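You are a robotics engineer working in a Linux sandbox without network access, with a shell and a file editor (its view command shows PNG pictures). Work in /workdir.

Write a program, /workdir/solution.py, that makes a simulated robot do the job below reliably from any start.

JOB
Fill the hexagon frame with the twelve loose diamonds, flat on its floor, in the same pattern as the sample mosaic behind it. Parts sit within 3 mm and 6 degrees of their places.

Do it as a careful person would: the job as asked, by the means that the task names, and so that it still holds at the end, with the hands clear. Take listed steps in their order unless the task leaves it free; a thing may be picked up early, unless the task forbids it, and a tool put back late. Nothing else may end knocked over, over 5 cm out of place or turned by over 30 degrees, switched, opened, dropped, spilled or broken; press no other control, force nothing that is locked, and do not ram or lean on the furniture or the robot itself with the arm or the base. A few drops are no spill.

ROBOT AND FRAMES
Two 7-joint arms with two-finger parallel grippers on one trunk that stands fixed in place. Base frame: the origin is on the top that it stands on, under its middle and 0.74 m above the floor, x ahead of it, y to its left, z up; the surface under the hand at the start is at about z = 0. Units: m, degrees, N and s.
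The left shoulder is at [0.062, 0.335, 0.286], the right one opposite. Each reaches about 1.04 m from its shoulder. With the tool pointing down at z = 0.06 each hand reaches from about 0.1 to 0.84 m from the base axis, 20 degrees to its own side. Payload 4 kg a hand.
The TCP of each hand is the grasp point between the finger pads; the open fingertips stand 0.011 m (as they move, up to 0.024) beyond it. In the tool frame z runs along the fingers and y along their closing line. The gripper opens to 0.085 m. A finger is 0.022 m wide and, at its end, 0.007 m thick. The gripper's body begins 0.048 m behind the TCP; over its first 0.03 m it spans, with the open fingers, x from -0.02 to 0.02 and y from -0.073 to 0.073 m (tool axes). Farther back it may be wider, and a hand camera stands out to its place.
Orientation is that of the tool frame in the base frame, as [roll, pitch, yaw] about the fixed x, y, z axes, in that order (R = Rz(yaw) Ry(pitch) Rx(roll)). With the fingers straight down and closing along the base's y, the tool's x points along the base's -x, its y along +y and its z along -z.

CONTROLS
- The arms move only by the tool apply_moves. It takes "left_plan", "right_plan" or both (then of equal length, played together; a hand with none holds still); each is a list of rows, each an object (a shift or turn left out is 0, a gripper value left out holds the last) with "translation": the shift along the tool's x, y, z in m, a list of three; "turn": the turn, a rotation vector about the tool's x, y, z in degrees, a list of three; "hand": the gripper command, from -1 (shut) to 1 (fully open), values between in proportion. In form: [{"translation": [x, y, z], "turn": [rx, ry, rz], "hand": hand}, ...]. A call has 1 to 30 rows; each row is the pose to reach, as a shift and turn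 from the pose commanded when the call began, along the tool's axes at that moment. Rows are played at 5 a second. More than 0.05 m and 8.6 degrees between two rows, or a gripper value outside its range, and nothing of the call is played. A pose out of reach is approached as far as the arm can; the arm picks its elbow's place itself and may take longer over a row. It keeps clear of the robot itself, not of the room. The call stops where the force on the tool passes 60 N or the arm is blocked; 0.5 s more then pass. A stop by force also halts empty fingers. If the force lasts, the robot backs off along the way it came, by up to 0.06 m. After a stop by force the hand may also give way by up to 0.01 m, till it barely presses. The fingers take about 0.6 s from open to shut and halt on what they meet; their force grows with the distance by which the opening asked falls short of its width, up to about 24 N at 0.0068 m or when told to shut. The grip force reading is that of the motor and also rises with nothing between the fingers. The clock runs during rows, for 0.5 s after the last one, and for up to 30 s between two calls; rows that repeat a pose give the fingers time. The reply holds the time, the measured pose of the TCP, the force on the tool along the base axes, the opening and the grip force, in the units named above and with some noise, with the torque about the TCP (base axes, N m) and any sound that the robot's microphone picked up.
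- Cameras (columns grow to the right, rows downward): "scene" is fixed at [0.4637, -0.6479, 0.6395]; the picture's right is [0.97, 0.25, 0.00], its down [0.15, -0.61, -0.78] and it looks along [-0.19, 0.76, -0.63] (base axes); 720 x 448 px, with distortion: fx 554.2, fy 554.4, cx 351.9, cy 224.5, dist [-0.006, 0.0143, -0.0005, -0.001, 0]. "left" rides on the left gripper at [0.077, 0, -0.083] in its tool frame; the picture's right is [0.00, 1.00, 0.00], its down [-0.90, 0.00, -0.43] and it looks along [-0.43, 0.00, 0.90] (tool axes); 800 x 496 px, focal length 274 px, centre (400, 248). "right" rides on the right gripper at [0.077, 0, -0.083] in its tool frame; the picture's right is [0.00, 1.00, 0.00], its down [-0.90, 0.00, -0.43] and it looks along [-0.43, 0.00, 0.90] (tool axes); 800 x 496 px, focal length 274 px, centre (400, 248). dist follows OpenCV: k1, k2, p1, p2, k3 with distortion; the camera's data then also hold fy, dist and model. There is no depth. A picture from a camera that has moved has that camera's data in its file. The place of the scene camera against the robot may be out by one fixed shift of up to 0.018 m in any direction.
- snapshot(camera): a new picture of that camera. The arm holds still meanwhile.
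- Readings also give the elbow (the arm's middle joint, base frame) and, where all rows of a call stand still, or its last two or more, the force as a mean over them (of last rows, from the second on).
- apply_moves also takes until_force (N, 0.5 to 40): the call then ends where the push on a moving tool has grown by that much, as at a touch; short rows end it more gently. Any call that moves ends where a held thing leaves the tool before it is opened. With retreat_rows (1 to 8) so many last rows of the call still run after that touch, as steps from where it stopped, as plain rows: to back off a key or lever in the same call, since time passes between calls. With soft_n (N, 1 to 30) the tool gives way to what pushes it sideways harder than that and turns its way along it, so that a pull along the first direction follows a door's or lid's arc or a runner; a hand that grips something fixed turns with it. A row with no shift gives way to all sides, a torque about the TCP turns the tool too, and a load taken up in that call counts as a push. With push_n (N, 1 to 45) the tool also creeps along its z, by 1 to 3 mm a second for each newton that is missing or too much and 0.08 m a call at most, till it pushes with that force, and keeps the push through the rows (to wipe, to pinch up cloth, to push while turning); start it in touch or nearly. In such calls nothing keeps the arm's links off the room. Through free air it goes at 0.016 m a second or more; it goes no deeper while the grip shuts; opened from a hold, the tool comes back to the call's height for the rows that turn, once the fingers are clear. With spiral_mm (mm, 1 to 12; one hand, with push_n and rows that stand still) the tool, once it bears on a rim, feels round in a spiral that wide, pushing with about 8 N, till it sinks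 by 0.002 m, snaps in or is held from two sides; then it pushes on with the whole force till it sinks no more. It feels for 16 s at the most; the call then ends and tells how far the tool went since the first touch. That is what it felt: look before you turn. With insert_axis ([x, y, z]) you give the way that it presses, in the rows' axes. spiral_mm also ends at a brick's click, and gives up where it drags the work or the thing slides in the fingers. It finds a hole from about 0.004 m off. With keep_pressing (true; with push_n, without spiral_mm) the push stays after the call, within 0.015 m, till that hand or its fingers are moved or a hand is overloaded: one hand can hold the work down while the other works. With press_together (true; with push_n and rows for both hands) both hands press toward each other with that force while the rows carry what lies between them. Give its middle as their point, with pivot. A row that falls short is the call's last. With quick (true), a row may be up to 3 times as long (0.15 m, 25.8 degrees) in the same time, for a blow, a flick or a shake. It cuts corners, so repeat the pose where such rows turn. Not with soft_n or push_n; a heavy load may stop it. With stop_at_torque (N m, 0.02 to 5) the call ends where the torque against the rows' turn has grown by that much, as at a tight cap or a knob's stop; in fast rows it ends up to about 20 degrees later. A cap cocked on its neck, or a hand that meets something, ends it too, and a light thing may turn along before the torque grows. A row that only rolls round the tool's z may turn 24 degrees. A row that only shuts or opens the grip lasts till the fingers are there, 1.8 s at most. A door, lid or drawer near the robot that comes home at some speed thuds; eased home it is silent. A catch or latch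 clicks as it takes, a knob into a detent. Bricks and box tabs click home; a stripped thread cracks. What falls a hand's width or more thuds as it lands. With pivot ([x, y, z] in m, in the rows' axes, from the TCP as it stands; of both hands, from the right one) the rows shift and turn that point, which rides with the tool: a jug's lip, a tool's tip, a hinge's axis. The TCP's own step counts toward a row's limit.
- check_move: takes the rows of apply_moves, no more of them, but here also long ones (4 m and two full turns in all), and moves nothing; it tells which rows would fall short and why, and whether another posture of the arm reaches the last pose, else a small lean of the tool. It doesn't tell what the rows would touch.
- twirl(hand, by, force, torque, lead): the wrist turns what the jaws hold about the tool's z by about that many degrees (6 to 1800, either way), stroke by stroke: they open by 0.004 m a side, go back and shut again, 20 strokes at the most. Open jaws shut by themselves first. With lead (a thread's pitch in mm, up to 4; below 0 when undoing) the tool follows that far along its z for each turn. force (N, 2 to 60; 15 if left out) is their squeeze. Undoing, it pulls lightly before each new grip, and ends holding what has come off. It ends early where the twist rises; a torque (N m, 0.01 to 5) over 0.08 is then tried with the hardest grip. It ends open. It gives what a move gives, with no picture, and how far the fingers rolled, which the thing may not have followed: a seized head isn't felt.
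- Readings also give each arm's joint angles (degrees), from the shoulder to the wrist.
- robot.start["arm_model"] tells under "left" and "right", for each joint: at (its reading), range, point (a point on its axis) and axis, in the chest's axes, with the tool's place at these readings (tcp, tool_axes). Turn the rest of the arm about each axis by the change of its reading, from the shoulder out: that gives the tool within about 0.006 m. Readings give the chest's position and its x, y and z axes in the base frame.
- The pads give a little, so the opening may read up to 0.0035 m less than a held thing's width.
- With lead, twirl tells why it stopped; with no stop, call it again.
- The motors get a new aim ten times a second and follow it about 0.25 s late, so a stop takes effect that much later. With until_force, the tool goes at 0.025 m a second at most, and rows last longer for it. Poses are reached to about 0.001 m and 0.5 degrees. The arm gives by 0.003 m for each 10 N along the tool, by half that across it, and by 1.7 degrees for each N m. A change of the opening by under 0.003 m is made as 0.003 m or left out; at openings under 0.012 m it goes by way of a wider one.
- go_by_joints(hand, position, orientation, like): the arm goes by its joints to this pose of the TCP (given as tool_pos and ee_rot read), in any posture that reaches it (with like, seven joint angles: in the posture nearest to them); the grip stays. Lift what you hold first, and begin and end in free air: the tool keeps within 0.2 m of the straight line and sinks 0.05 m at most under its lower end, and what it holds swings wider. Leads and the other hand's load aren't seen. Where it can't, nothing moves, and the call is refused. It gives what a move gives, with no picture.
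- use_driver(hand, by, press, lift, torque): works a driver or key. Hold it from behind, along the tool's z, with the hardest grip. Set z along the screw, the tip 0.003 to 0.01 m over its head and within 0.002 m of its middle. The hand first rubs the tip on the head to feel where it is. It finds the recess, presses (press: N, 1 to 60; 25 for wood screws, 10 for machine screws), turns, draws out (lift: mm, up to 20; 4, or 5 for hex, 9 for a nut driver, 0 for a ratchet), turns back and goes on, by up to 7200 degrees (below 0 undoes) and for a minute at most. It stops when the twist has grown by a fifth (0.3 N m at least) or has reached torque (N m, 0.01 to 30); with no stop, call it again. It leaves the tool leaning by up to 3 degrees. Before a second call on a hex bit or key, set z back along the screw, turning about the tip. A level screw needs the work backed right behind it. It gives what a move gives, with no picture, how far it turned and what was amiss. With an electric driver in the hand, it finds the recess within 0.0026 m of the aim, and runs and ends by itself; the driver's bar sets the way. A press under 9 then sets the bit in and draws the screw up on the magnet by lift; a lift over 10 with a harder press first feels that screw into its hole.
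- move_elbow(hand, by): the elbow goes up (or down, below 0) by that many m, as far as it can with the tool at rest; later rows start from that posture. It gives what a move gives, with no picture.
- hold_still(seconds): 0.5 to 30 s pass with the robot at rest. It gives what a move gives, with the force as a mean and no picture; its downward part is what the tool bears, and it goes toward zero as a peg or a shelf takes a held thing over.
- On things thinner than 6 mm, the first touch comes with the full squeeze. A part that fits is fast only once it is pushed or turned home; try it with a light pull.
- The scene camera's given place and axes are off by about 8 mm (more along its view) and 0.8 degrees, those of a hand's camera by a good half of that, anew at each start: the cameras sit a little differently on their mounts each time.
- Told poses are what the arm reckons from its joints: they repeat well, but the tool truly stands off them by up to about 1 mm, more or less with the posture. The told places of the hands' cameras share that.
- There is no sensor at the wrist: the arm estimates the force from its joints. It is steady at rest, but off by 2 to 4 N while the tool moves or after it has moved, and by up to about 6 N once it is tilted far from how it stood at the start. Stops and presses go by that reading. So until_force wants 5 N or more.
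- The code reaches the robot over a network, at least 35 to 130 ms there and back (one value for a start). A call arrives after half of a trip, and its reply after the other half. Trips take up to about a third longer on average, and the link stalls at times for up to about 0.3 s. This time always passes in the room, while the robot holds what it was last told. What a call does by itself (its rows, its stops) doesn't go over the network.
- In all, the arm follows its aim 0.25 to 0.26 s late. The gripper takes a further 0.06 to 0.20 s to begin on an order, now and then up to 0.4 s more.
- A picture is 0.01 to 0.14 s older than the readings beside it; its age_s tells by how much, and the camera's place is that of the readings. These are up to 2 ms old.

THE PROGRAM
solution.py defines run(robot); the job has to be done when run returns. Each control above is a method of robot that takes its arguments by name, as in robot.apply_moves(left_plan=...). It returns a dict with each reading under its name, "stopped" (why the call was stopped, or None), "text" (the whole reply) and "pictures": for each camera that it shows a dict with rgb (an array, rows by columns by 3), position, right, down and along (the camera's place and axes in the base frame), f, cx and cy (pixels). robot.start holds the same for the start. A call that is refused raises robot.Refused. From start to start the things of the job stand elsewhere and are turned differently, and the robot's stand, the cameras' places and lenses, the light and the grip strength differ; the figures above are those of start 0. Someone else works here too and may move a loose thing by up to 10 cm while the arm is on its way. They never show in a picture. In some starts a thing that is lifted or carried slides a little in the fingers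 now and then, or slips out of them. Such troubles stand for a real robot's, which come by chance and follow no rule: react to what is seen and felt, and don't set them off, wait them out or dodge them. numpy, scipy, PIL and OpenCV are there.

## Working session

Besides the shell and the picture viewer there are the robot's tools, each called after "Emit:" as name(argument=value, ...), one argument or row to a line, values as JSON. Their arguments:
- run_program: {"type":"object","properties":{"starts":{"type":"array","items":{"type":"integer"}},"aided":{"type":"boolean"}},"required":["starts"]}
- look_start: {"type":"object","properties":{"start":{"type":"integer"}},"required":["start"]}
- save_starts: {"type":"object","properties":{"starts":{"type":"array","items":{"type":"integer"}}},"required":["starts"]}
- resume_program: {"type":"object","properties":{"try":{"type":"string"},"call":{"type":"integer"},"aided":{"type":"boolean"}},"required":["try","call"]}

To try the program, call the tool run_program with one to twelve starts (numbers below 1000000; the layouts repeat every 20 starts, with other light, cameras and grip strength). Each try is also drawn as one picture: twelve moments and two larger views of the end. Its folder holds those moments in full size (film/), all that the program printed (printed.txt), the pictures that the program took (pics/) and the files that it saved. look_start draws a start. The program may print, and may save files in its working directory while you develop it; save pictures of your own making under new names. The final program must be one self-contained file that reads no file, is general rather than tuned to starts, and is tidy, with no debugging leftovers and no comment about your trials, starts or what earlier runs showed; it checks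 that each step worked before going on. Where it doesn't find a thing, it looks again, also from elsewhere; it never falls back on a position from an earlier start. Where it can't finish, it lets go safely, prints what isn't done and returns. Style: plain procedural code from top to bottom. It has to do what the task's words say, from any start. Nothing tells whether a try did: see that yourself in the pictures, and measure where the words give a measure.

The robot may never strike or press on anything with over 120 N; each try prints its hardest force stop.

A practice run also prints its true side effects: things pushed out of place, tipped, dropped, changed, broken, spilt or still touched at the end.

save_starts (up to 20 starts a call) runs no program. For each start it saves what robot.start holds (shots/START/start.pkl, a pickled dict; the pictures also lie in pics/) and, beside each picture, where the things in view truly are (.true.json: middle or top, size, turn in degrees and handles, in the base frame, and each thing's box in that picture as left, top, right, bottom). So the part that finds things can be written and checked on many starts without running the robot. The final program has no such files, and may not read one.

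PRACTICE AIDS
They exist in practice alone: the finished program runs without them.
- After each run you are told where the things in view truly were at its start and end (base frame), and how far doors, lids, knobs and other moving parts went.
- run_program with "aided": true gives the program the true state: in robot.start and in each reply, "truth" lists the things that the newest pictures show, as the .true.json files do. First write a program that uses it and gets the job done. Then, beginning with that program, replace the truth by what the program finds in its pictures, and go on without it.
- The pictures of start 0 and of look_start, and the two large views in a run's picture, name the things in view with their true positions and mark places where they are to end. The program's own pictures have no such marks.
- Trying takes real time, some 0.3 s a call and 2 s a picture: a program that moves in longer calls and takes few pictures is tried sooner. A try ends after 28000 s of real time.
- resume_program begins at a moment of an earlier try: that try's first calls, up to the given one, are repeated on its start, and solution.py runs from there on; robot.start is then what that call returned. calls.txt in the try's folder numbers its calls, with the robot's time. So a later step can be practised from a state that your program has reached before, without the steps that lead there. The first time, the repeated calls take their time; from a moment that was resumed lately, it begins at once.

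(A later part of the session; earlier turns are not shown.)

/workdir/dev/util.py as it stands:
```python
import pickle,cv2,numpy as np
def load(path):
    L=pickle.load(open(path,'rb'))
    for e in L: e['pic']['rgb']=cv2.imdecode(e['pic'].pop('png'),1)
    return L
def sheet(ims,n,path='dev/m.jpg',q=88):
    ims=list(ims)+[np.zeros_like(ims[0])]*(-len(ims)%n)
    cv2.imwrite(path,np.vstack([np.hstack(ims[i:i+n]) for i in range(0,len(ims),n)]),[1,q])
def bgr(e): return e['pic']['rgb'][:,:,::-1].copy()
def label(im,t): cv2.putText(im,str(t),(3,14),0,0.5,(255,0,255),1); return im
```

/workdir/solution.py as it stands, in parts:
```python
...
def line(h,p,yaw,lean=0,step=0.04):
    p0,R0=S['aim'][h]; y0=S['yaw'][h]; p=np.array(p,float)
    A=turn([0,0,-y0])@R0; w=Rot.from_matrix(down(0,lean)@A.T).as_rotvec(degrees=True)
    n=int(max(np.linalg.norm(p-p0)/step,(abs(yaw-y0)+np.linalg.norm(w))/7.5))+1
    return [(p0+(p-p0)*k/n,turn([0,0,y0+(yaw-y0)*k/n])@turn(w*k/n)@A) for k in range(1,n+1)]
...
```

```bash
cd /workdir; cat > dev/t.py <<'E'
import sys; sys.path.insert(0,'dev')
from util import *
L=load('runs/006_start14/log.pkl')
print([(i,e['tag'],e['hand'][0]) for i,e in enumerate(L)])
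sheet([label(bgr(L[i]),f"{i} {L[i]['tag']}") for i in [0,1,2,3,5,6]],2)
E
python3 dev/t.py
```

```text
[(0, 'survey', 'r'), (1, 'survey', 'r'), (2, 'survey', 'r'), (3, 'survey', 'r'), (4, 'calib', 'r'), (5, 'calib', 'r'), (6, 'calib', 'r'), (7, 'calib', 'r'), (8, 'calib', 'r'), (9, 'calib', 'r'), (10, 'sample', 'r'), (11, 'sample', 'r'), (12, 'sample', 'r'), (13, 'survey', 'l'), (14, 'survey', 'l'), (15, 'survey', 'l'), (16, 'survey', 'l'), (17, 'calib', 'l'), (18, 'calib', 'l'), (19, 'calib', 'l'), (20, 'calib', 'l'), (21, 'calib', 'l'), (22, 'calib', 'l'), (23, 'over', 'r'), (24, 'open', 'r'), (25, 'shut', 'r'), (26, 'lifted', 'r'), (27, 'hover', 'r'), (28, 'entry', 'r'), (29, 'down', 'r'), (30, 'inspect', 'r'), (31, 'over', 'r'), (32, 'open', 'r'), (33, 'shut', 'r'), (34, 'lifted', 'r'), (35, 'hover', 'r'), (36, 'entry', 'r'), (37, 'down', 'r'), (38, 'inspect', 'r'), (39, 'over', 'l'), (40, 'open', 'l'), (41, 'shut', 'l'), (42, 'lifted', 'l'), (43, 'hover', 'l'), (44, 'entry', 'l'), (45, 'down', 'l'), (46, 'inspect', 'l'), (47, 'over', 'l'), (48, 'open', 'l'), (49, 'shut', 'l'), (50, 'lifted', 'l'), (51, 'hover', 'l'), (52, 'entry', 'l'), (53, 'down', 'l'), (54, 'inspect', 'l'), (55, 'over', 'l'), (56, 'open', 'l'), (57, 'shut', 'l'), (58, 'lifted', 'l'), (59, 'hover', 'l'), (60, 'entry', 'l'), (61, 'down', 'l'), (62, 'inspect', 'l'), (63, 'over', 'r'), (64, 'open', 'r'), (65, 'shut', 'r'), (66, 'lifted', 'r'), (67, 'hover', 'r'), (68, 'entry', 'r'), (69, 'down', 'r'), (70, 'inspect', 'r'), (71, 'over', 'r'), (72, 'open', 'r'), (73, 'shut', 'r'), (74, 'lifted', 'r'), (75, 'hover', 'r'), (76, 'entry', 'r'), (77, 'down', 'r'), (78, 'inspect', 'r'), (79, 'over', 'r'), (80, 'open', 'r'), (81, 'shut', 'r'), (82, 'lifted', 'r'), (83, 'hover', 'r'), (84, 'entry', 'r'), (85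, 'down', 'r'), (86, 'inspect', 'r'), (87, 'over', 'r'), (88, 'open', 'r'), (89, 'shut', 'r'), (90, 'lifted', 'r'), (91, 'hover', 'r'), (92, 'entry', 'r'), (93, 'down', 'r'), (94, 'inspect', 'r'), (95, 'over', 'r'), (96, 'open', 'r'), (97, 'shut', 'r'), (98, 'lifted', 'r'), (99, 'hover', 'r'), (100, 'entry', 'r'), (101, 'down', 'r'), (102, 'inspect', 'r'), (103, 'over', 'l'), (104, 'open', 'l'), (105, 'shut', 'l'), (106, 'lifted', 'l'), (107, 'hover', 'l'), (108, 'entry', 'l'), (109, 'down', 'l'), (110, 'inspect', 'l'), (111, 'over', 'l'), (112, 'open', 'l'), (113, 'shut', 'l'), (114, 'lifted', 'l'), (115, 'hover', 'l'), (116, 'entry', 'l'), (117, 'down', 'l'), (118, 'inspect', 'l')]
```

View /workdir/dev/m.jpg

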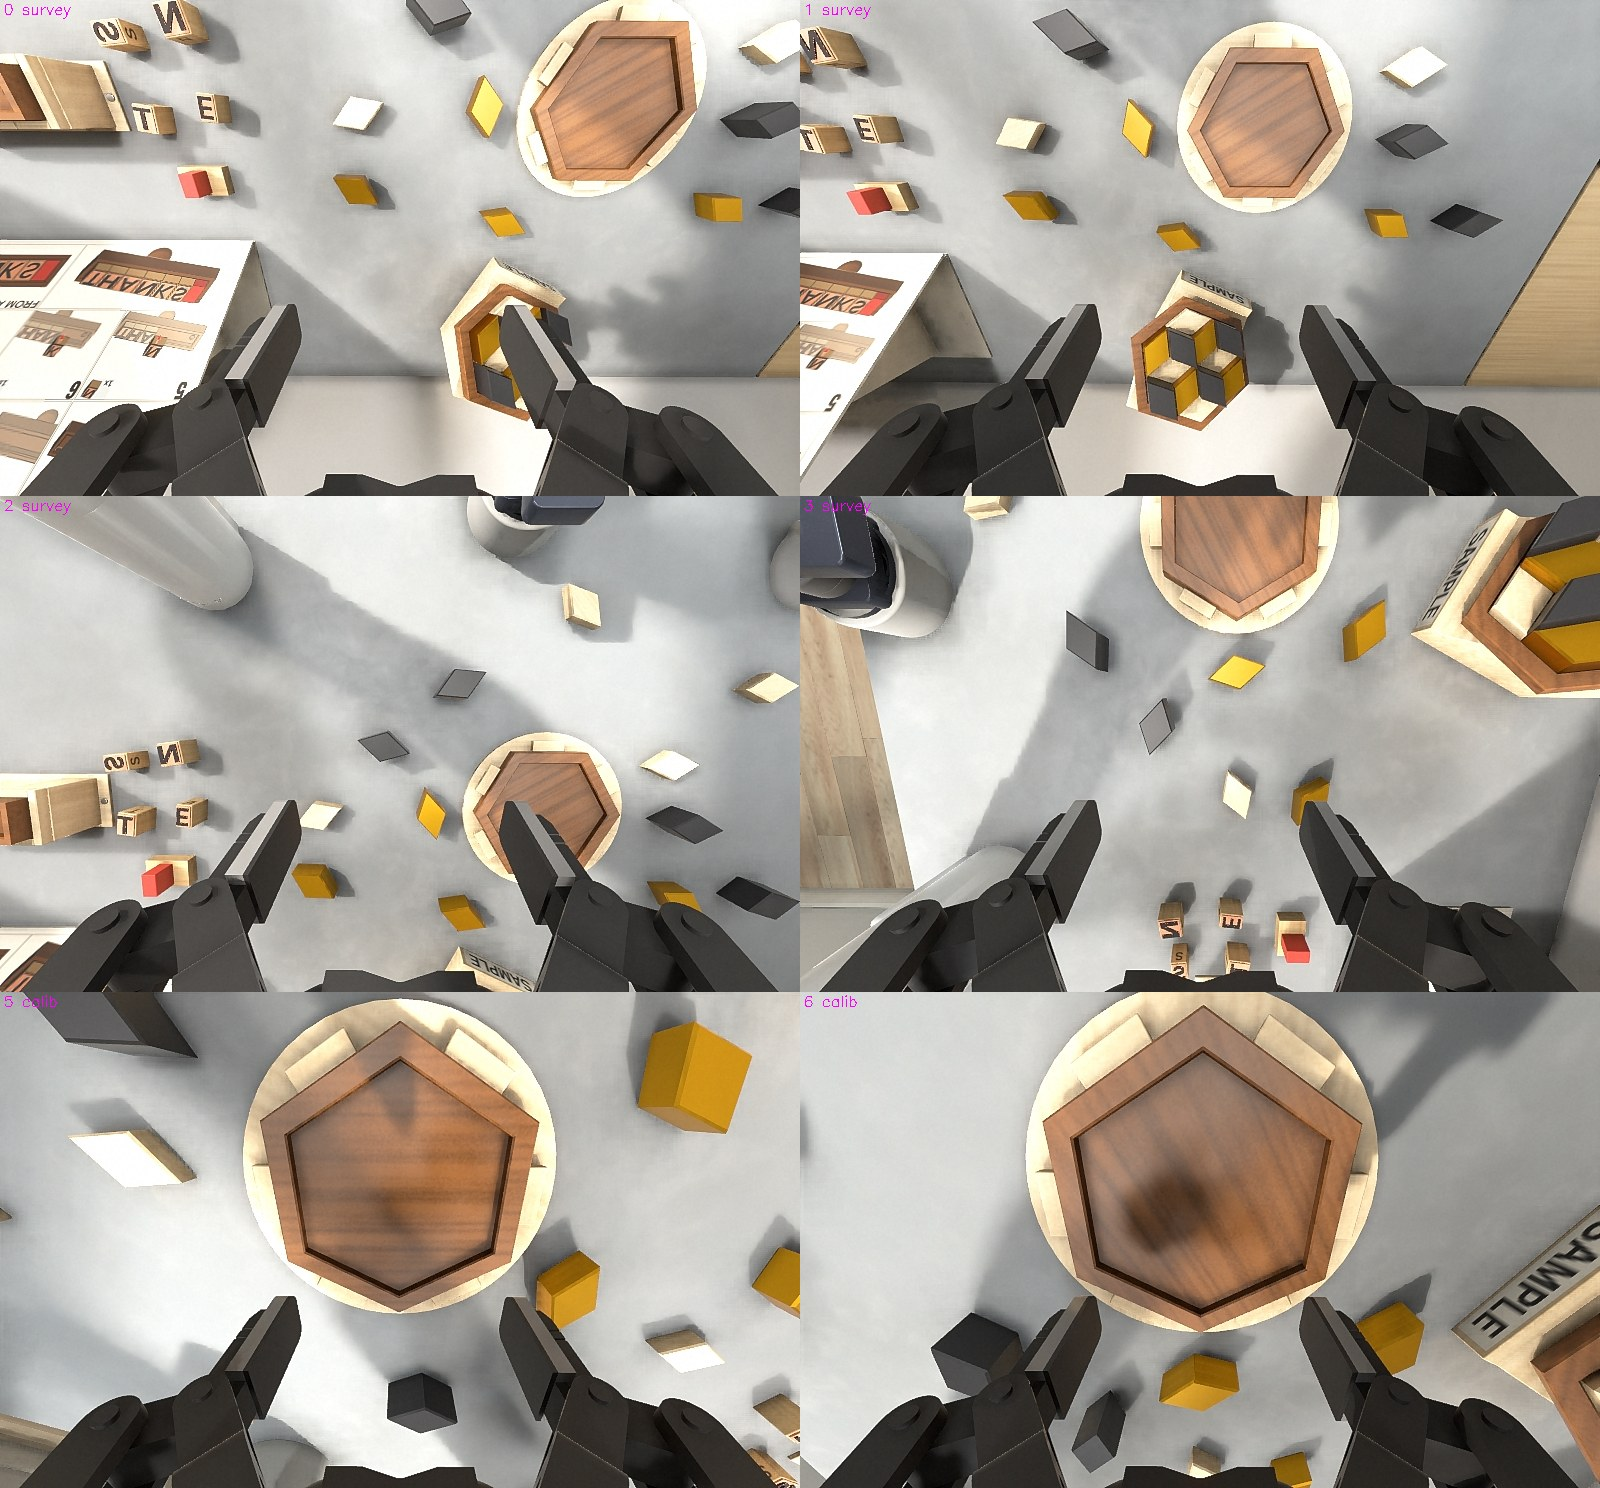

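```bash
cd /workdir; cat > dev/t.py <<'E'
import sys; sys.path.insert(0,'dev')
from util import *
L=load('runs/006_start14/log.pkl')
sheet([label(bgr(L[i]),f"{i} {L[i]['tag']}") for i in [103,104,105,107,108,110,10,11]],2)
E
python3 dev/t.py
```

```text
(no output)
```

View /workdir/dev/m.jpg

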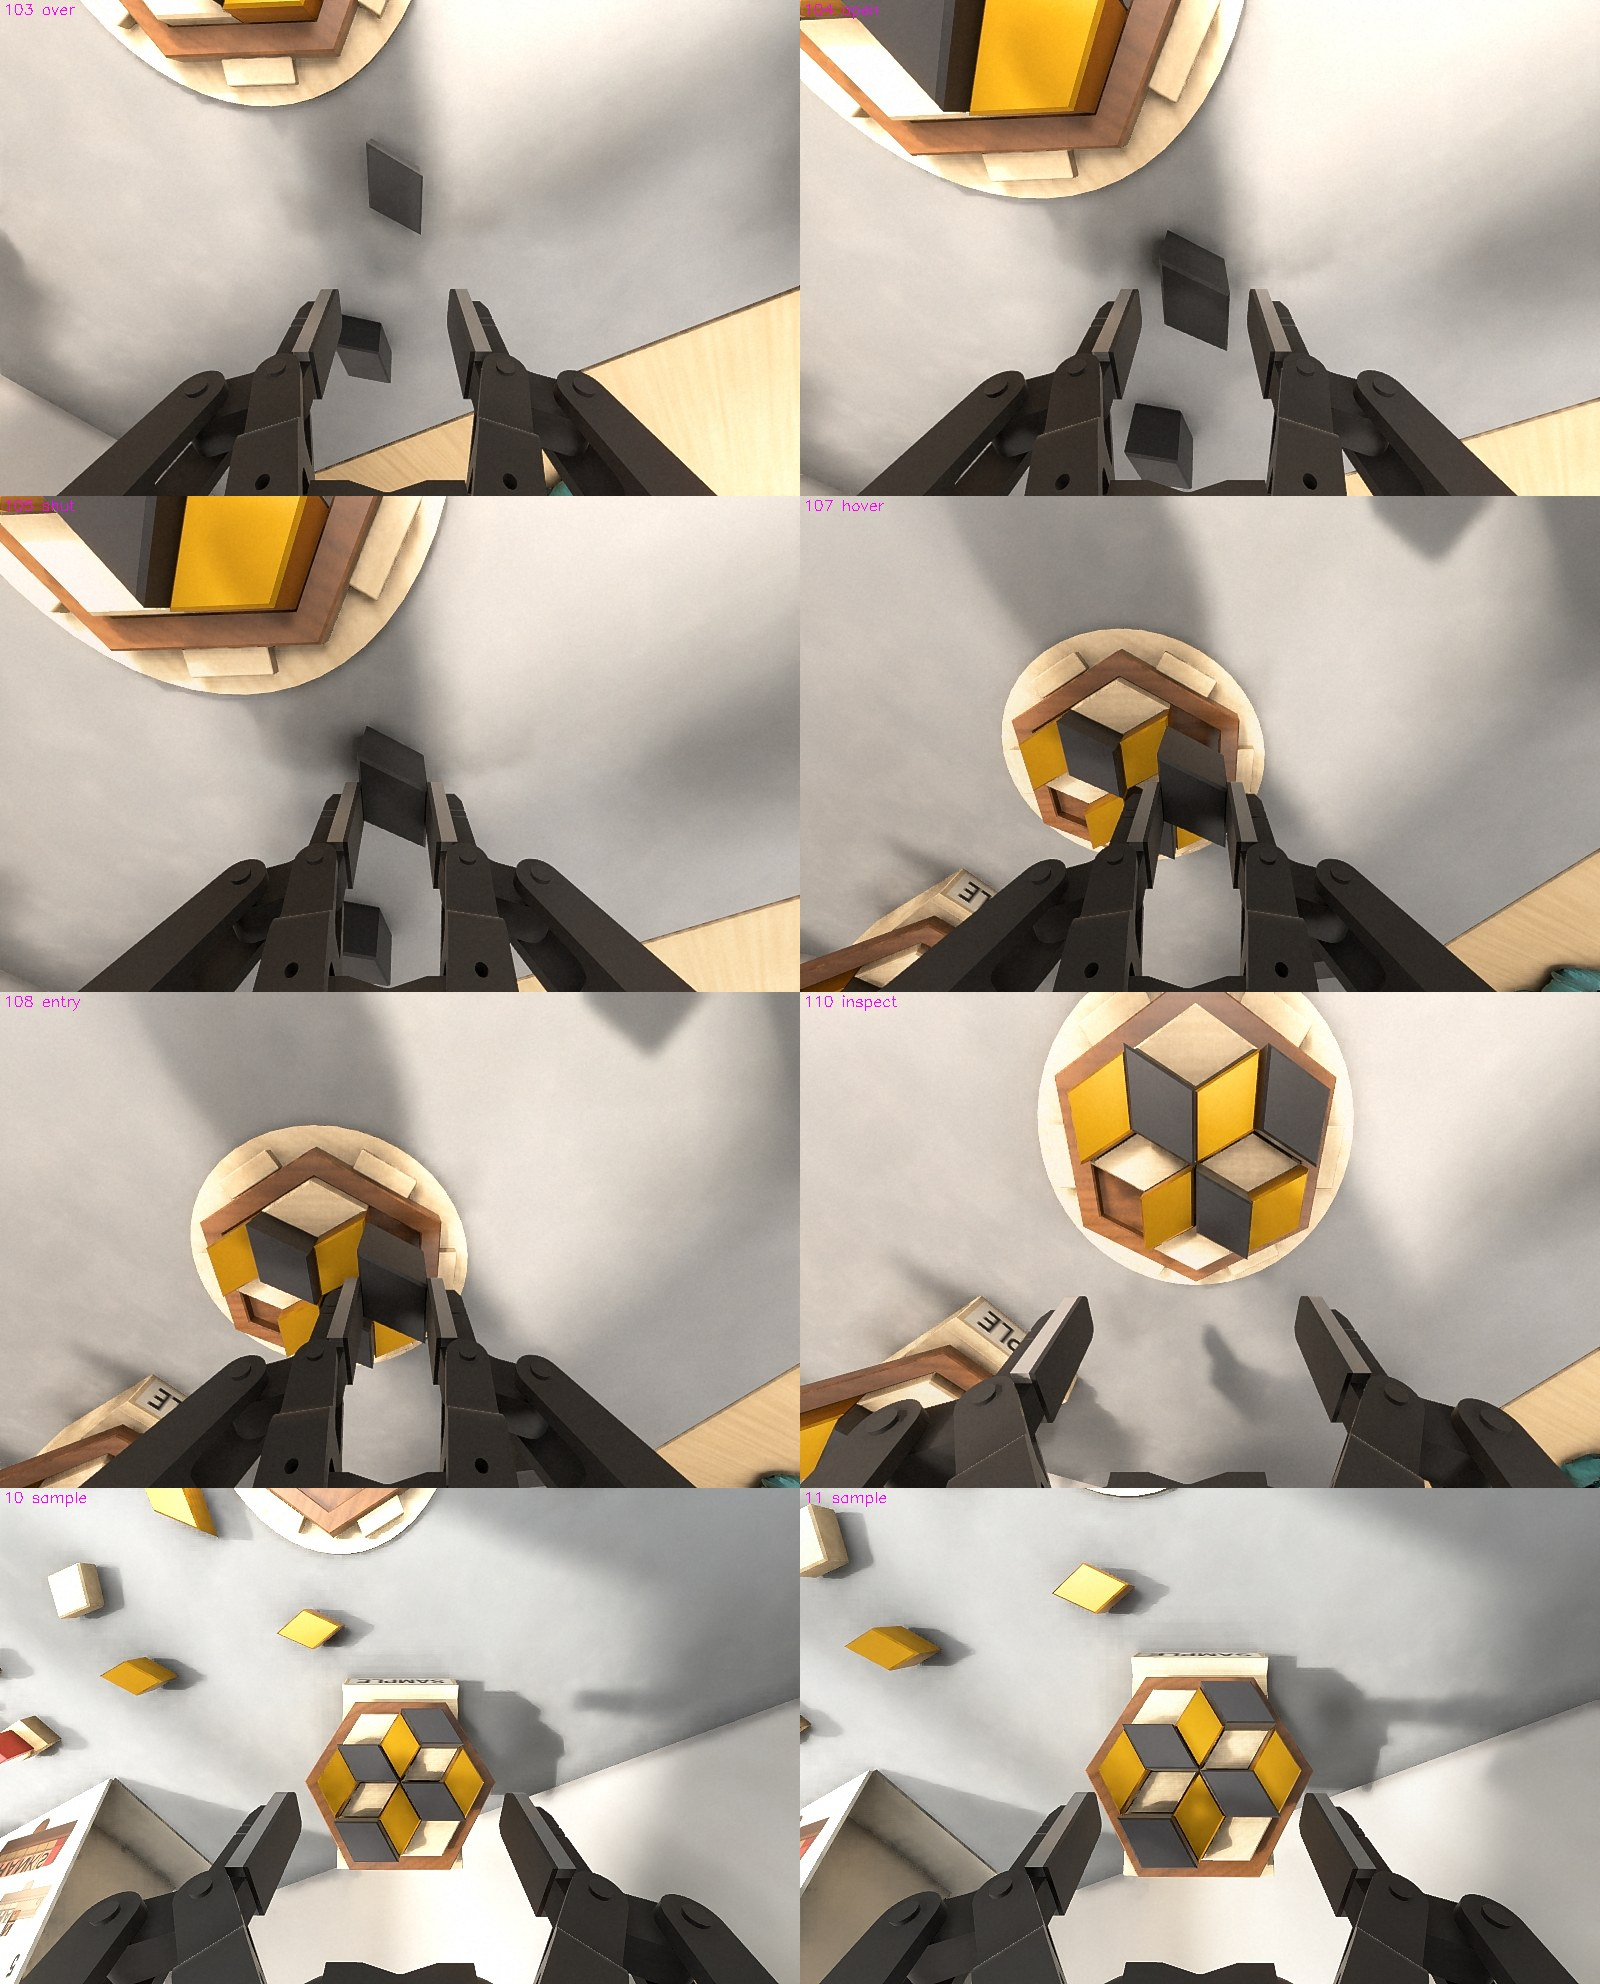

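```bash
cd /workdir; cat > dev/t.py <<'E'
import sys; sys.path.insert(0,'dev')
from util import *
import json
for f in ['006_start14','005_start0']:
  L=load(f'runs/{f}/log.pkl')
  for h in ['right','left']:
    M=[];A=[];Rs=[]
    for e in L:
        if e['hand']!=h: continue
        p,R=e['tool']; c=e['pic']; C=np.array([c['right'],c['down'],c['along']]).T
        M.append(np.array(c['position'])-p); A.append(np.c_[R,np.eye(3)]); Rs.append(R.T@C)
    A=np.vstack(A); M=np.concatenate(M); x=np.linalg.lstsq(A,M,rcond=None)[0]
    print(f,h,np.round(x*1e3,2),np.round((A@x-M).reshape(-1,3).std(0)*1e3,3),np.round(np.degrees(np.std(Rs,0).max()),3))
print({k:v for k,v in L[0]['pic'].items() if k!='rgb'})
print([t for t in L[10]['truth'] if 'diamond' not in t['name']])
for e in (L[0],L[-1]):
    im=e['pic']['rgb'].astype('f'); r=im-cv2.GaussianBlur(im,(0,0),2); g=im.mean(2)
    print([(lo,np.round(1.48*np.median(abs(r[(g>lo)&(g<lo+40)]),0),2).tolist()) for lo in (20,80,140,200)])
E
python3 dev/t.py; grep -n -i "LOST\|MOVED" runs/006_start10/printed.txt | cut -c1-200; tail -5 runs/006_start10/calls.txt
```

```text
006_start14 right [ 76.91   0.   -82.77   0.24   0.34   0.76] [0.153 0.195 0.156] 0.061
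006_start14 left [ 76.86  -0.   -83.98   0.59   0.63  -1.32] [0.13  0.145 0.164] 0.052
005_start0 right [ 7.688e+01 -3.000e-02 -8.312e+01  4.100e-01  3.000e-02  4.400e-01] [0.149 0.188 0.151] 0.038
005_start0 left [ 7.669e+01  6.000e-02 -8.315e+01  9.600e-01 -1.000e-02 -4.200e-01] [0.033 0.097 0.103] 0.059
{'position': array([ 0.3432, -0.1707,  0.3337]), 'right': array([-1.4e-03,  1.0e+00,  5.0e-04]), 'down': array([0.9033, 0.001 , 0.4291]), 'along': array([ 0.4291,  0.001 , -0.9033]), 'f': 273.7, 'cx': 400.0, 'cy': 248.0, 'age_s': 0.026}
[{'name': 'sample mosaic', 'centre': [0.503, -0.001, 0.068], 'size': [0.166, 0.14, 0.137], 'yaw': -102.0, 'tilt': 0, 'foot_top_z': [0.0, 0.137]}, {'name': 'hexagon frame', 'centre': [0.285, 0.048, 0.011], 'size': [0.166, 0.144, 0.013], 'yaw': -90.0, 'tilt': 0, 'foot_top_z': [0.004, 0.017]}, {'name': 'teal t-shirt', 'centre': [0.328, 0.662, 0.032], 'corners': [[0.206, 0.682, 0.001], [0.295, 0.573, 0.018], [0.436, 0.646, 0.029], [0.314, 0.771, 0.013]], 'top_z': 0.098, 'own_corners': [[0.302, 0.634, 0.002], [0.313, 0.693, 0.001], [0.298, 0.752, 0.001], [0.372, 0.617, 0.001]], 'lies_open': 0.19, 'neck': [0.343, 0.685, 0.061]}, {'name': 'letter e block', 'centre': [0.285, -0.362, 0.015], 'size': [0.018, 0.026, 0.029], 'yaw': -96.0, 'tilt': 0, 'foot_top_z': [0.0, 0.029]}]
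[(20, [3.4100000858306885, 3.3399999141693115, 3.309999942779541]), (80, [3.9000000953674316, 3.75, 3.700000047683716]), (140, [3.690000057220459, 3.609999895095825, 3.5299999713897705]), (200, [3.130000114440918, 3.1700000762939453, 3.140000104904175])]
[(20, [1.7899999618530273, 1.7699999809265137, 1.7599999904632568]), (80, [3.069999933242798, 2.809999942779541, 2.75]), (140, [1.7000000476837158, 1.6799999475479126, 1.6699999570846558]), (200, [1.6799999475479126, 1.7000000476837158, 1.7200000286102295])]
122:LOST
192:LOST
267 304.1 s apply_moves
268 304.3 s snapshot
269 304.4 s check_move
270 305.8 s apply_moves
271 305.9 s snapshot
```

```bash
cd /workdir; mkdir -p src; cat > src/a_head.py <<'E'
"""Fill the hexagon frame with the twelve diamonds, in the pattern of the sample mosaic.

Poses are 4 x 4 matrices in the base frame (m, degrees). Things are found by matching their
known outlines to the edges in the hand cameras' pictures.
"""
import cv2
import numpy as np
from scipy.spatial import ConvexHull
from scipy.spatial.transform import Rotation

SIDE = {'right': -1, 'left': 1}
HEIGHT = {'beige': 0.016, 'gold': 0.025, 'black': 0.034}
WIDTH = 0.0289          # a diamond across its flats
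BEVEL = 0.0012          # the chamfer round its top face
PITCH = 0.0297          # a diamond with its share of the play
FLOOR = 0.010           # the frame's floor over the table
RIM = 0.016             # the frame's upper edges over the table
INNER, OUTER = 0.060, 0.072     # the frame's walls from its middle
STAND = (0.0, 0.068, 40.0)      # the sample's frame on its stand: set back, height, slope
BINS = 12               # edge directions told apart in a picture

# What is known at the moment: the robot's last reply, its aims, the things found.
world = {}


# ---------------------------------------------------------------- poses and solids

def pose(shift=(0, 0, 0), turn=(0, 0, 0)):
    matrix = np.eye(4)
    matrix[:3, :3] = Rotation.from_rotvec(turn, degrees=True).as_matrix()
    matrix[:3, 3] = shift
    return matrix


def spin(yaw):
    return pose(turn=(0, 0, yaw))


def change(start, end):
    """Shift and turn, in the axes of start, that lead from start to end."""
    step = np.linalg.inv(start) @ end
    return step[:3, 3], Rotation.from_matrix(step[:3, :3]).as_rotvec(degrees=True)


def carried(matrix, points):
    return np.asarray(points) @ matrix[:3, :3].T + matrix[:3, 3]


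def length(vectors):
    return np.linalg.norm(vectors, axis=-1)


def grid(*axes):
    return np.stack(np.meshgrid(*axes, indexing='ij'), -1).reshape(-1, len(axes))


def square(middle, reach, step):
    offsets = np.arange(-reach, reach + step / 2, step)
    return grid(offsets, offsets) + middle[:2]


def polygon(apothem, count=6):
    angles = (np.arange(count) + 0.5) * 2 * np.pi / count
    return np.c_[np.cos(angles), np.sin(angles)] * apothem / np.cos(np.pi / count)


def ring(outline, z):
    return np.c_[outline, np.full(len(outline), z)]


def solid(corners):
    """A convex solid as its corners and the planes of its faces."""
    return {'corners': corners, 'planes': np.unique(ConvexHull(corners).equations.round(7), axis=0)}


def prism(outline, bottom, top):
    return solid(np.r_[ring(outline, bottom), ring(outline, top)])


def sides(outline):
    """Each side of an anticlockwise outline as its two ends and its outward normal."""
    points = ring(outline, 0)
    for a, b in zip(points, np.roll(points, -1, 0)):
        yield a, b, np.cross(b - a, (0, 0, 1)) / length(b - a)


def stretches(a, b, face, other, cuts, inset=(0, 0, 0)):
    """Short stretches of the edge from a to b, where two faces meet. A chamfered edge
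    appears moved by inset where both faces show."""
    return [(a + (b - a) * s, a + (b - a) * t, face, other, inset) for s, t in cuts]


def diamond_shape(height):
    up = np.array([0, 0, 1.0])
    outline = np.array([(1, 0), (0, 3 ** -0.5), (-1, 0), (0, -3 ** -0.5)]) * WIDTH
    top, bottom = up * (height / 2 - BEVEL), -up * height / 2
    thirds, halves = [(0.1, 0.37), (0.37, 0.63), (0.63, 0.9)], [(0.1, 0.5), (0.5, 0.9)]
    walls = list(sides(outline))
    edges, lines = [], []
    for k, (a, b, out) in enumerate(walls):
        edges += stretches(a + top, b + top, up, out, thirds, (up - out) * BEVEL / 2)
        edges += stretches(a + bottom, b + bottom, -up, out, thirds)
        edges += stretches(a + bottom, a + top, walls[k - 1][2], out, halves)
        lines += [(a + top, b + top, up, out), (a + bottom, b + bottom, -up, out),
                  (a + bottom, a + top, walls[k - 1][2], out)]
    return {'solids': [prism(outline, -height / 2, height / 2)], 'edges': np.array(edges),
            'lines': np.array(lines), 'outline': outline}


def frame_shape():
    """The hexagon frame on its round plate; the origin is on the table."""
    up = np.array([0, 0, 1.0])
    solids = [prism(polygon(0.094, 12), 0, 0.004), prism(polygon(OUTER - 0.001), 0, FLOOR)]
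    edges, lines = [], []
    sixths = [(s, s + 0.15) for s in np.linspace(0.05, 0.8, 6)]
    for (a, b, out), (c, d, _) in zip(sides(polygon(OUTER)), sides(polygon(INNER))):
        solids.append(prism(np.array([a, b, d, c])[:, :2], 0.004, RIM))
        edges += stretches(a + up * RIM, b + up * RIM, up, out, sixths, (up - out) * 0.0005)
        edges += stretches(c + up * RIM, d + up * RIM, up, -out, sixths, (up + out) * 0.0005)
        edges += stretches(a + up * 0.004, b + up * 0.004, -up, out, [(0.04, 0.2), (0.8, 0.96)])
        lines += [(a + up * RIM, b + up * RIM, up, out), (c + up * RIM, d + up * RIM, up, -out)]
    return {'solids': solids, 'edges': np.array(edges), 'lines': np.array(lines)}


def fingertip(gap):
    """How far the fingertips stand beyond the TCP at this opening."""
    return np.sqrt(0.057 ** 2 - (gap / 2 - 0.006) ** 2) - 0.033


def gripper_shape(gap):
    """Fingers, links, palm, wrist and camera in the tool frame."""
    tip, half = fingertip(gap), gap / 2
    solids = []
    for side in (-1, 1):
        for depth, profile in (
                (0.011, [(half, tip), (half + 0.007, tip), (half + 0.013, tip - 0.038), (half, tip - 0.038)]),
                (0.015, [(half + 0.008, tip - 0.028), (half + 0.026, tip - 0.034), (half + 0.032, tip - 0.05),
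                         (half, tip - 0.05), (half, tip - 0.038)]),
                (0.02, [(half + 0.002, tip - 0.042), (half + 0.034, tip - 0.046), (0.068, -0.078), (0.006, -0.078)])):
            solids.append(solid(np.array([(x, y * side, z) for x in (-depth, depth) for y, z in profile])))
    solids.append(solid(grid([-0.03, 0.03], [-0.04, 0.04], [-0.078, -0.06])))
    return {'solids': solids}


def thing(shape, where, **more):
    return dict(shape, pose=where, **more)


DIAMOND = {colour: diamond_shape(height) for colour, height in HEIGHT.items()}
FRAME = frame_shape()


def first_hit(things, origins, ends, margin=0.0):
    """How far along each ray (0 at its origin, 1 at its end) it first meets a thing."""
    nearest = np.full(len(ends), np.inf)
    for item in things:
        back = np.linalg.inv(item['pose'])
        start, end = carried(back, origins), carried(back, ends)
        for part in item['solids']:
            normals, offsets = part['planes'][:, :3], part['planes'][:, 3]
            rate = (end - start) @ normals.T + 1e-12
            cross = (margin - offsets - start @ normals.T) / rate
            enter = np.where(rate < 0, cross, 0).max(1)
            leave = np.where(rate > 0, cross, np.inf).min(1)
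            nearest = np.minimum(nearest, np.where(enter < leave, enter, np.inf))
    return nearest


def clearance(things, points):
    """The least distance of the points from the things and the table; below 0 inside."""
    least = points[:, 2].min()
    for item in things:
        local = carried(np.linalg.inv(item['pose']), points)
        for part in item['solids']:
            least = min(least, (local @ part['planes'][:, :3].T + part['planes'][:, 3]).max(1).min())
    return least


E
cat > src/b_vision.py <<'E'
# ---------------------------------------------------------------- pictures

def make_view(picture, hand, tool, gap):
    """A picture with the pose of the tool that took it."""
    rgb = picture['rgb']
    lens = np.array([[picture['f'], 0, picture['cx'] - 0.5],
                     [0, picture.get('fy', picture['f']), picture['cy'] - 0.5], [0, 0, 1]])
    if picture.get('dist') is not None:
        rgb = cv2.undistort(rgb, lens, np.array(picture['dist'], float))
    if hand not in world['mount']:
        axes = Rotation.from_matrix(np.c_[picture['right'], picture['down'], picture['along']])
        told = np.linalg.inv(tool) @ pose(picture['position'], axes.as_rotvec(degrees=True))
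        world['mount'][hand] = {'pose': told, 'told': told}
    tone = cv2.GaussianBlur(np.sqrt(rgb.astype(np.float32) + 8) * 20, (0, 0), 0.7)
    return {'rgb': rgb, 'tone': tone, 'lens': lens, 'pose': tool, 'told': tool,
            'mount': world['mount'][hand], 'gripper': gripper_shape(gap)}


def camera(view):
    return view['pose'] @ view['mount']['pose']


def project(view, points):
    """Pixels and depths of points."""
    seen = carried(np.linalg.inv(camera(view)), points) @ view['lens'].T
    depth = np.maximum(seen[..., 2], 1e-3)
    return seen[..., :2] / depth[..., None], depth


def sample(image, pixels):
    flat = pixels.reshape(len(pixels), -1, 2).astype(np.float32)
    values = cv2.remap(image, flat, None, cv2.INTER_LINEAR, borderMode=cv2.BORDER_REPLICATE)
    return values.reshape(*pixels.shape[:-1], 3)


def in_sight(view, points, things):
    """Which points are in the picture and hidden neither by a thing nor by the gripper."""
    pixels, _ = project(view, points)
    eye = camera(view)[None, :3, 3]
    inside = ((pixels > 6) & (pixels < np.array(view['rgb'].shape[1::-1]) - 7)).all(1)
    return (inside & (first_hit(things, eye, points, -0.0003) > 0.985)
            & (first_hit([thing(view['gripper'], view['pose'])], eye, points, 0.0005) > 1))


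def edge_distances(view):
    """For each direction, and last for all together, how many quarter pixels each pixel
    lies from a sharp edge; 255 at the border and behind the gripper."""
    if 'distances' not in view:
        slopes = []
        for blur in (0.7, 3):
            smooth = cv2.GaussianBlur(view['tone'], (0, 0), blur)
            slopes.append([cv2.Sobel(smooth, -1, k, 1 - k) / 8 for k in (1, 0)])
        (dx, dy), (wide_x, wide_y) = slopes
        strength, wide = np.sqrt((dx * dx + dy * dy).mean(2)), np.sqrt((wide_x ** 2 + wide_y ** 2).mean(2))
        grain = max(np.median(np.sqrt(((dx - wide_x) ** 2 + (dy - wide_y) ** 2).mean(2))), 0.3)
        edges = cv2.Canny((dx * 50).astype(np.int16), (dy * 50).astype(np.int16), 120 * grain, 200 * grain,
                          L2gradient=True) > 0
        edges &= strength > 1.25 * wide
        cos, sin = (cv2.GaussianBlur(m.sum(2), (0, 0), 1.2) for m in (dy * dy - dx * dx, -2 * dx * dy))
        direction = np.arctan2(sin, cos) * BINS / (2 * np.pi)
        hidden = np.ones(edges.shape, np.uint8)
        hidden[3:-3, 3:-3] = 0
        for part in view['gripper']['solids']:
            corners = project(view, carried(view['pose'], part['corners']))[0].clip(-5000, 5000)
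            cv2.fillConvexPoly(hidden, cv2.convexHull(corners.astype(np.int32)), 1)
        hidden = cv2.dilate(hidden, np.ones((7, 7), np.uint8)) > 0
        masks = [abs((direction - k + BINS / 2) % BINS - BINS / 2) < 1.1 for k in range(BINS)] + [True]
        maps = [cv2.distanceTransform((~(edges & mask & ~hidden)).astype(np.uint8), cv2.DIST_L2, 3) for mask in masks]
        view['distances'] = np.where(hidden, 255, np.minimum(np.array(maps) * 4, 254)).astype(np.uint8)
    return view['distances']


def edge_offsets(view, pixels, depth, direction):
    """The distance (m) to the nearest edge of that direction, and whether the pixel is in view."""
    maps = edge_distances(view)
    rows, columns = maps.shape[1:]
    value = maps[direction, pixels[..., 1].clip(0, rows - 1).astype(int), pixels[..., 0].clip(0, columns - 1).astype(int)]
    return value * depth / (4 * view['lens'][0, 0]), value < 255


def outline_match(views, lines, places, slack):
    """How well the lines, moved to each of the places, lie on edges in the views (0 to 1)."""
    total, count = np.zeros((2, len(places), len(lines)), np.float32)
    marks = lines[:, :1] + np.array([0.17, 0.5, 0.83])[:, None] * (lines[:, 1:2] - lines[:, :1])
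    for view in views:
        near = np.flatnonzero(edge_offsets(view, *project(view, places + marks.mean((0, 1))), BINS)[1])
        back = view['lens'] @ np.linalg.inv(camera(view))[:3]
        seen = (places[near] @ back[:, :3].T + back[:, 3]).astype(np.float32)[:, None, None]
        seen = seen + (marks @ back[:, :3].T).astype(np.float32)
        depth = np.maximum(seen[..., 2], 1e-3)
        pixels = seen[..., :2] / depth[..., None] + 0.5
        run = pixels[:, :, 2] - pixels[:, :, 0]
        direction = np.rint(np.arctan2(run[..., 1], run[..., 0]) * (BINS / np.pi)).astype(int) % BINS
        offset, shown = edge_offsets(view, pixels, depth, direction[..., None])
        eye = camera(view)[:3, 3] - places[near]
        shown &= np.any([eye @ lines[:, k].T > (lines[:, 0] * lines[:, k]).sum(1) for k in (2, 3)], 0)[..., None]
        total[near] += (np.maximum(1 - (offset / slack) ** 2, 0) * shown).sum(2)
        count[near] += shown.sum(2)
    return total.sum(1) / (count.sum(1) + len(lines))


def search(views, shape, turns, spots, slack, rest=None, keep=4):
    """The poses in which the shape's upper edges match the views best. Each of the turns is
    tried at each of the spots (x, y), raised by rest(turn) if that is given."""
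    best, poses = np.zeros(len(spots)), np.zeros((len(spots), 4, 4))
    for turn in turns:
        lines = shape['lines'] @ turn[:3, :3].T
        lines = lines[lines[:, 2:, 2].max(1) > 0.6]
        places = ring(spots, 0 if rest is None else rest(turn)) + turn[:3, 3]
        match = outline_match(views, lines, places, slack)
        better = match > best
        best[better], poses[better] = match[better], turn
        poses[better, :3, 3] = places[better]
    found = []
    while len(found) < keep and best.max(initial=0) > 0.4:
        k = best.argmax()
        found.append((best[k], poses[k]))
        best[length(spots - spots[k]) < 0.012] = 0
    return found


def measure_edges(view, item, things, reach):
    """Finds the item's visible edges in the view, within reach (m) of where they are expected."""
    edges = item['edges'] @ item['pose'][:3, :3].T
    ends = edges[:, :2] + item['pose'][:3, 3]
    ray = camera(view)[:3, 3] - ends.mean(1)
    facing = np.einsum('nkj,nj->nk', edges[:, 2:4], ray) / length(ray)[:, None]
    crease = facing.min(1) > 0
    ends += (edges[:, 4] * crease[:, None])[:, None]
    pixels, depth = project(view, ends)
    run = pixels[:, 1] - pixels[:, 0]
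    usable = (facing.max(1) > 0) & ~(crease & (facing.min(1) < 0.2)) & (length(run) > 2.5)
    usable &= in_sight(view, ends.reshape(-1, 3), things).reshape(-1, 2).all(1)
    if not usable.any():
        return None
    ends, pixels, run, scale = ends[usable], pixels[usable], run[usable], view['lens'][0, 0] / depth[usable].mean(1)
    normal = run[:, ::-1] * (-1, 1) / length(run)[:, None]
    window = np.maximum(reach * scale, 1.2)[:, None]
    steps = np.arange(-2 * int(window.max() + 2), 2 * int(window.max() + 2) + 1) / 2
    along = pixels[:, :1] + np.linspace(0, 1, 9)[:, None] * run[:, None]
    profile = sample(view['tone'], along[:, None] + steps[:, None, None] * normal[:, None, None]).mean(2)
    slope = length(profile[:, 2:] - profile[:, :-2]) / 3 ** 0.5
    before, here, after, steps = slope[:, :-2], slope[:, 1:-1], slope[:, 2:], steps[2:-2]
    peaks = (here >= before) & (here > after) & (abs(steps) <= window + 0.5)
    pick = np.arange(len(ends)), (peaks * here * np.exp(-(steps / window) ** 2)).argmax(1)
    offset = steps[pick[1]] + 0.25 * ((before - after) / (before - 2 * here + after - 1e-6))[pick].clip(-2, 2)
    sharp = np.maximum(here[pick] - 0.6 * np.median(slope, 1), 0) * peaks[pick]
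    blur = np.where(crease & (length(edges[:, 4]) > 0), 0.0006, 0.0002)[usable]
    return {'local': carried(np.linalg.inv(item['pose']), ends.mean(1)), 'normal': normal, 'crease': crease[usable],
            'pixel': project(view, ends.mean(1))[0] + offset[:, None] * normal, 'offset': offset,
            'trust': sharp ** 2 / (sharp ** 2 + 2.0 ** 2), 'spread': np.hypot(0.35, blur * scale), 'scale': scale}


def fit(views, items, free, reaches, others=()):
    """Adjusts poses till the items' edges lie on those in the views. Each entry of free is an
    item, a view or a camera mount, the pose that it is expected in, and how far it may depart
    from that (three shifts, three turns, in its own axes)."""
    spread = np.concatenate([np.r_[allowed[:3], np.radians(allowed[3:])] for _, _, allowed in free])
    for reach in reaches:
        found = [(view, item, measure_edges(view, item, [*items, *others], reach)) for view in views for item in items]
        for sweep in range(3):
            departure = [change(expected, entry['pose']) for entry, expected, _ in free]
            matrix = np.diag(spread ** -2.0)
            vector = -matrix @ np.concatenate([np.r_[shift, np.radians(turn)] for shift, turn in departure])
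            for view, item, marks in found:
                if marks is None:
                    continue
                points = carried(item['pose'], marks['local'])
                pixels, depth = project(view, points)
                miss = ((marks['pixel'] - pixels) * marks['normal']).sum(1)
                pull = np.c_[marks['normal'], -(marks['normal'] * pixels).sum(1)] / depth[:, None]
                pull = pull @ view['lens'] @ camera(view)[:3, :3].T
                rows = np.zeros((len(miss), len(spread)))
                for k, (entry, _, _) in enumerate(free):
                    if entry is item or entry is view or entry is view['mount']:
                        axes = camera(view) if entry is view['mount'] else entry['pose']
                        local = pull @ axes[:3, :3] * (1 if entry is item else -1)
                        rows[:, 6 * k:6 * k + 6] = np.c_[local, np.cross(carried(np.linalg.inv(axes), points), local)]
                outlier = np.maximum(reach * marks['scale'] / 2 ** (sweep + 1), marks['spread'])
                weight = marks['trust'] / marks['spread'] ** 2 / (1 + (miss / outlier) ** 2)
                matrix = matrix + rows.T @ (rows * weight[:, None])
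                vector += rows.T @ (miss * weight)
            for (entry, _, _), step in zip(free, np.linalg.solve(matrix, vector).reshape(-1, 6)):
                entry['pose'] = entry['pose'] @ pose(step[:3], np.degrees(step[3:]))


def support(views, item, others=()):
    """The share of the item's visible edges that the views confirm."""
    total = count = 0
    for view in views:
        marks = measure_edges(view, item, [item, *others], 0.0015)
        if marks is not None:
            weight = np.where(marks['crease'], 0.4, 1)
            miss = marks['offset'] / np.hypot(0.8, 0.001 * marks['scale'])
            total += (weight * marks['trust'] * np.exp(-miss ** 2)).sum()
            count += weight.sum()
    return total / (count + 1)


def face_colour(views, points, things):
    """The median colour at the points, in the views that show them."""
    colours = [sample(view['rgb'], project(view, points)[0])[in_sight(view, points, things)] for view in views]
    colours = np.concatenate(colours)
    return np.median(colours, 0) if len(colours) else None


E
cat > dev/off.py <<'E'
import sys,time,glob; sys.path.insert(0,'/workdir/dev')
from util import *
for f in sorted(glob.glob('/workdir/src/[a-x]_*.py')): exec(compile(open(f).read(),f,'exec'))
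np.set_printoptions(precision=2,suppress=True,linewidth=170)
def mk(e):
    T=np.eye(4); T[:3,3],T[:3,:3]=e['tool']; v=make_view(e['pic'],e['hand'],T,e['gap']); v['e']=e; return v
def draw(v,items,k=1,grip=False,marks=None,others=()):
    im=cv2.resize(v['rgb'][:,:,::-1],None,fx=k,fy=k,interpolation=cv2.INTER_CUBIC)
    P=lambda p:tuple(np.round((np.clip(p,-3000,3000)*k+(k-1)/2)*16).astype(int))
    for it in items:
        if marks:
            m=measure_edges(v,it,[*items,*others],marks)
            if m is None: continue
            for p,n,o,t,c in zip(m['pixel'],m['normal'],m['offset'],m['trust'],m['crease']):
                q=p-o*n; d=n[::-1]*(-1,1)*3
                cv2.line(im,P(q-d),P(q+d),(255,128,0) if c else (0,200,0),1,16,4); cv2.circle(im,P(p),24,(0,0,255) if t>.5 else (255,0,255),-1,16,4)
        else:
            eye=carried(np.linalg.inv(it['pose']),camera(v)[:3,3])
            for a,b,n1,n2 in it['lines']:
                if max((eye-a)@n1,(eye-a)@n2)>0:
                    p=project(v,carried(it['pose'],[a,b]))[0]; cv2.line(im,P(p[0]),P(p[1]),(0,200,0),1,16,4)
    if grip:
        for s in v['gripper']['solids']:
            c=project(v,carried(v['pose'],s['corners']))[0].clip(-3000,3000)*k; cv2.polylines(im,[cv2.convexHull(c.astype(np.int32))],True,(0,0,255))
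    return im
def yaw_of(T): return np.degrees(np.arctan2(T[1,0],T[0,0]))
def truths(L,name='diamond'):
    D={}
    for e in L:
        for t in e['truth'] or []:
            if name in t['name']: D[tuple(t['centre'])]=t
    return list(D.values())
E
cat > dev/t.py <<'E'
exec(open('dev/off.py').read())
ims=[]
for f,idx in [('006_start14',[1,14]),('006_start10',[2,14])]:
    L=load(f'runs/{f}/log.pkl'); world['mount']={}
    for i in idx:
        v=mk(L[i]); t=time.time(); d=edge_distances(v); print(time.time()-t)
        im=draw(v,[],grip=True); im[d[-1]==0]=(255,0,0); ims.append(im)
sheet(ims,2)
E
python3 dev/t.py
```

```text
0.23554563522338867
0.15164709091186523
0.144195556640625
0.14350509643554688
```

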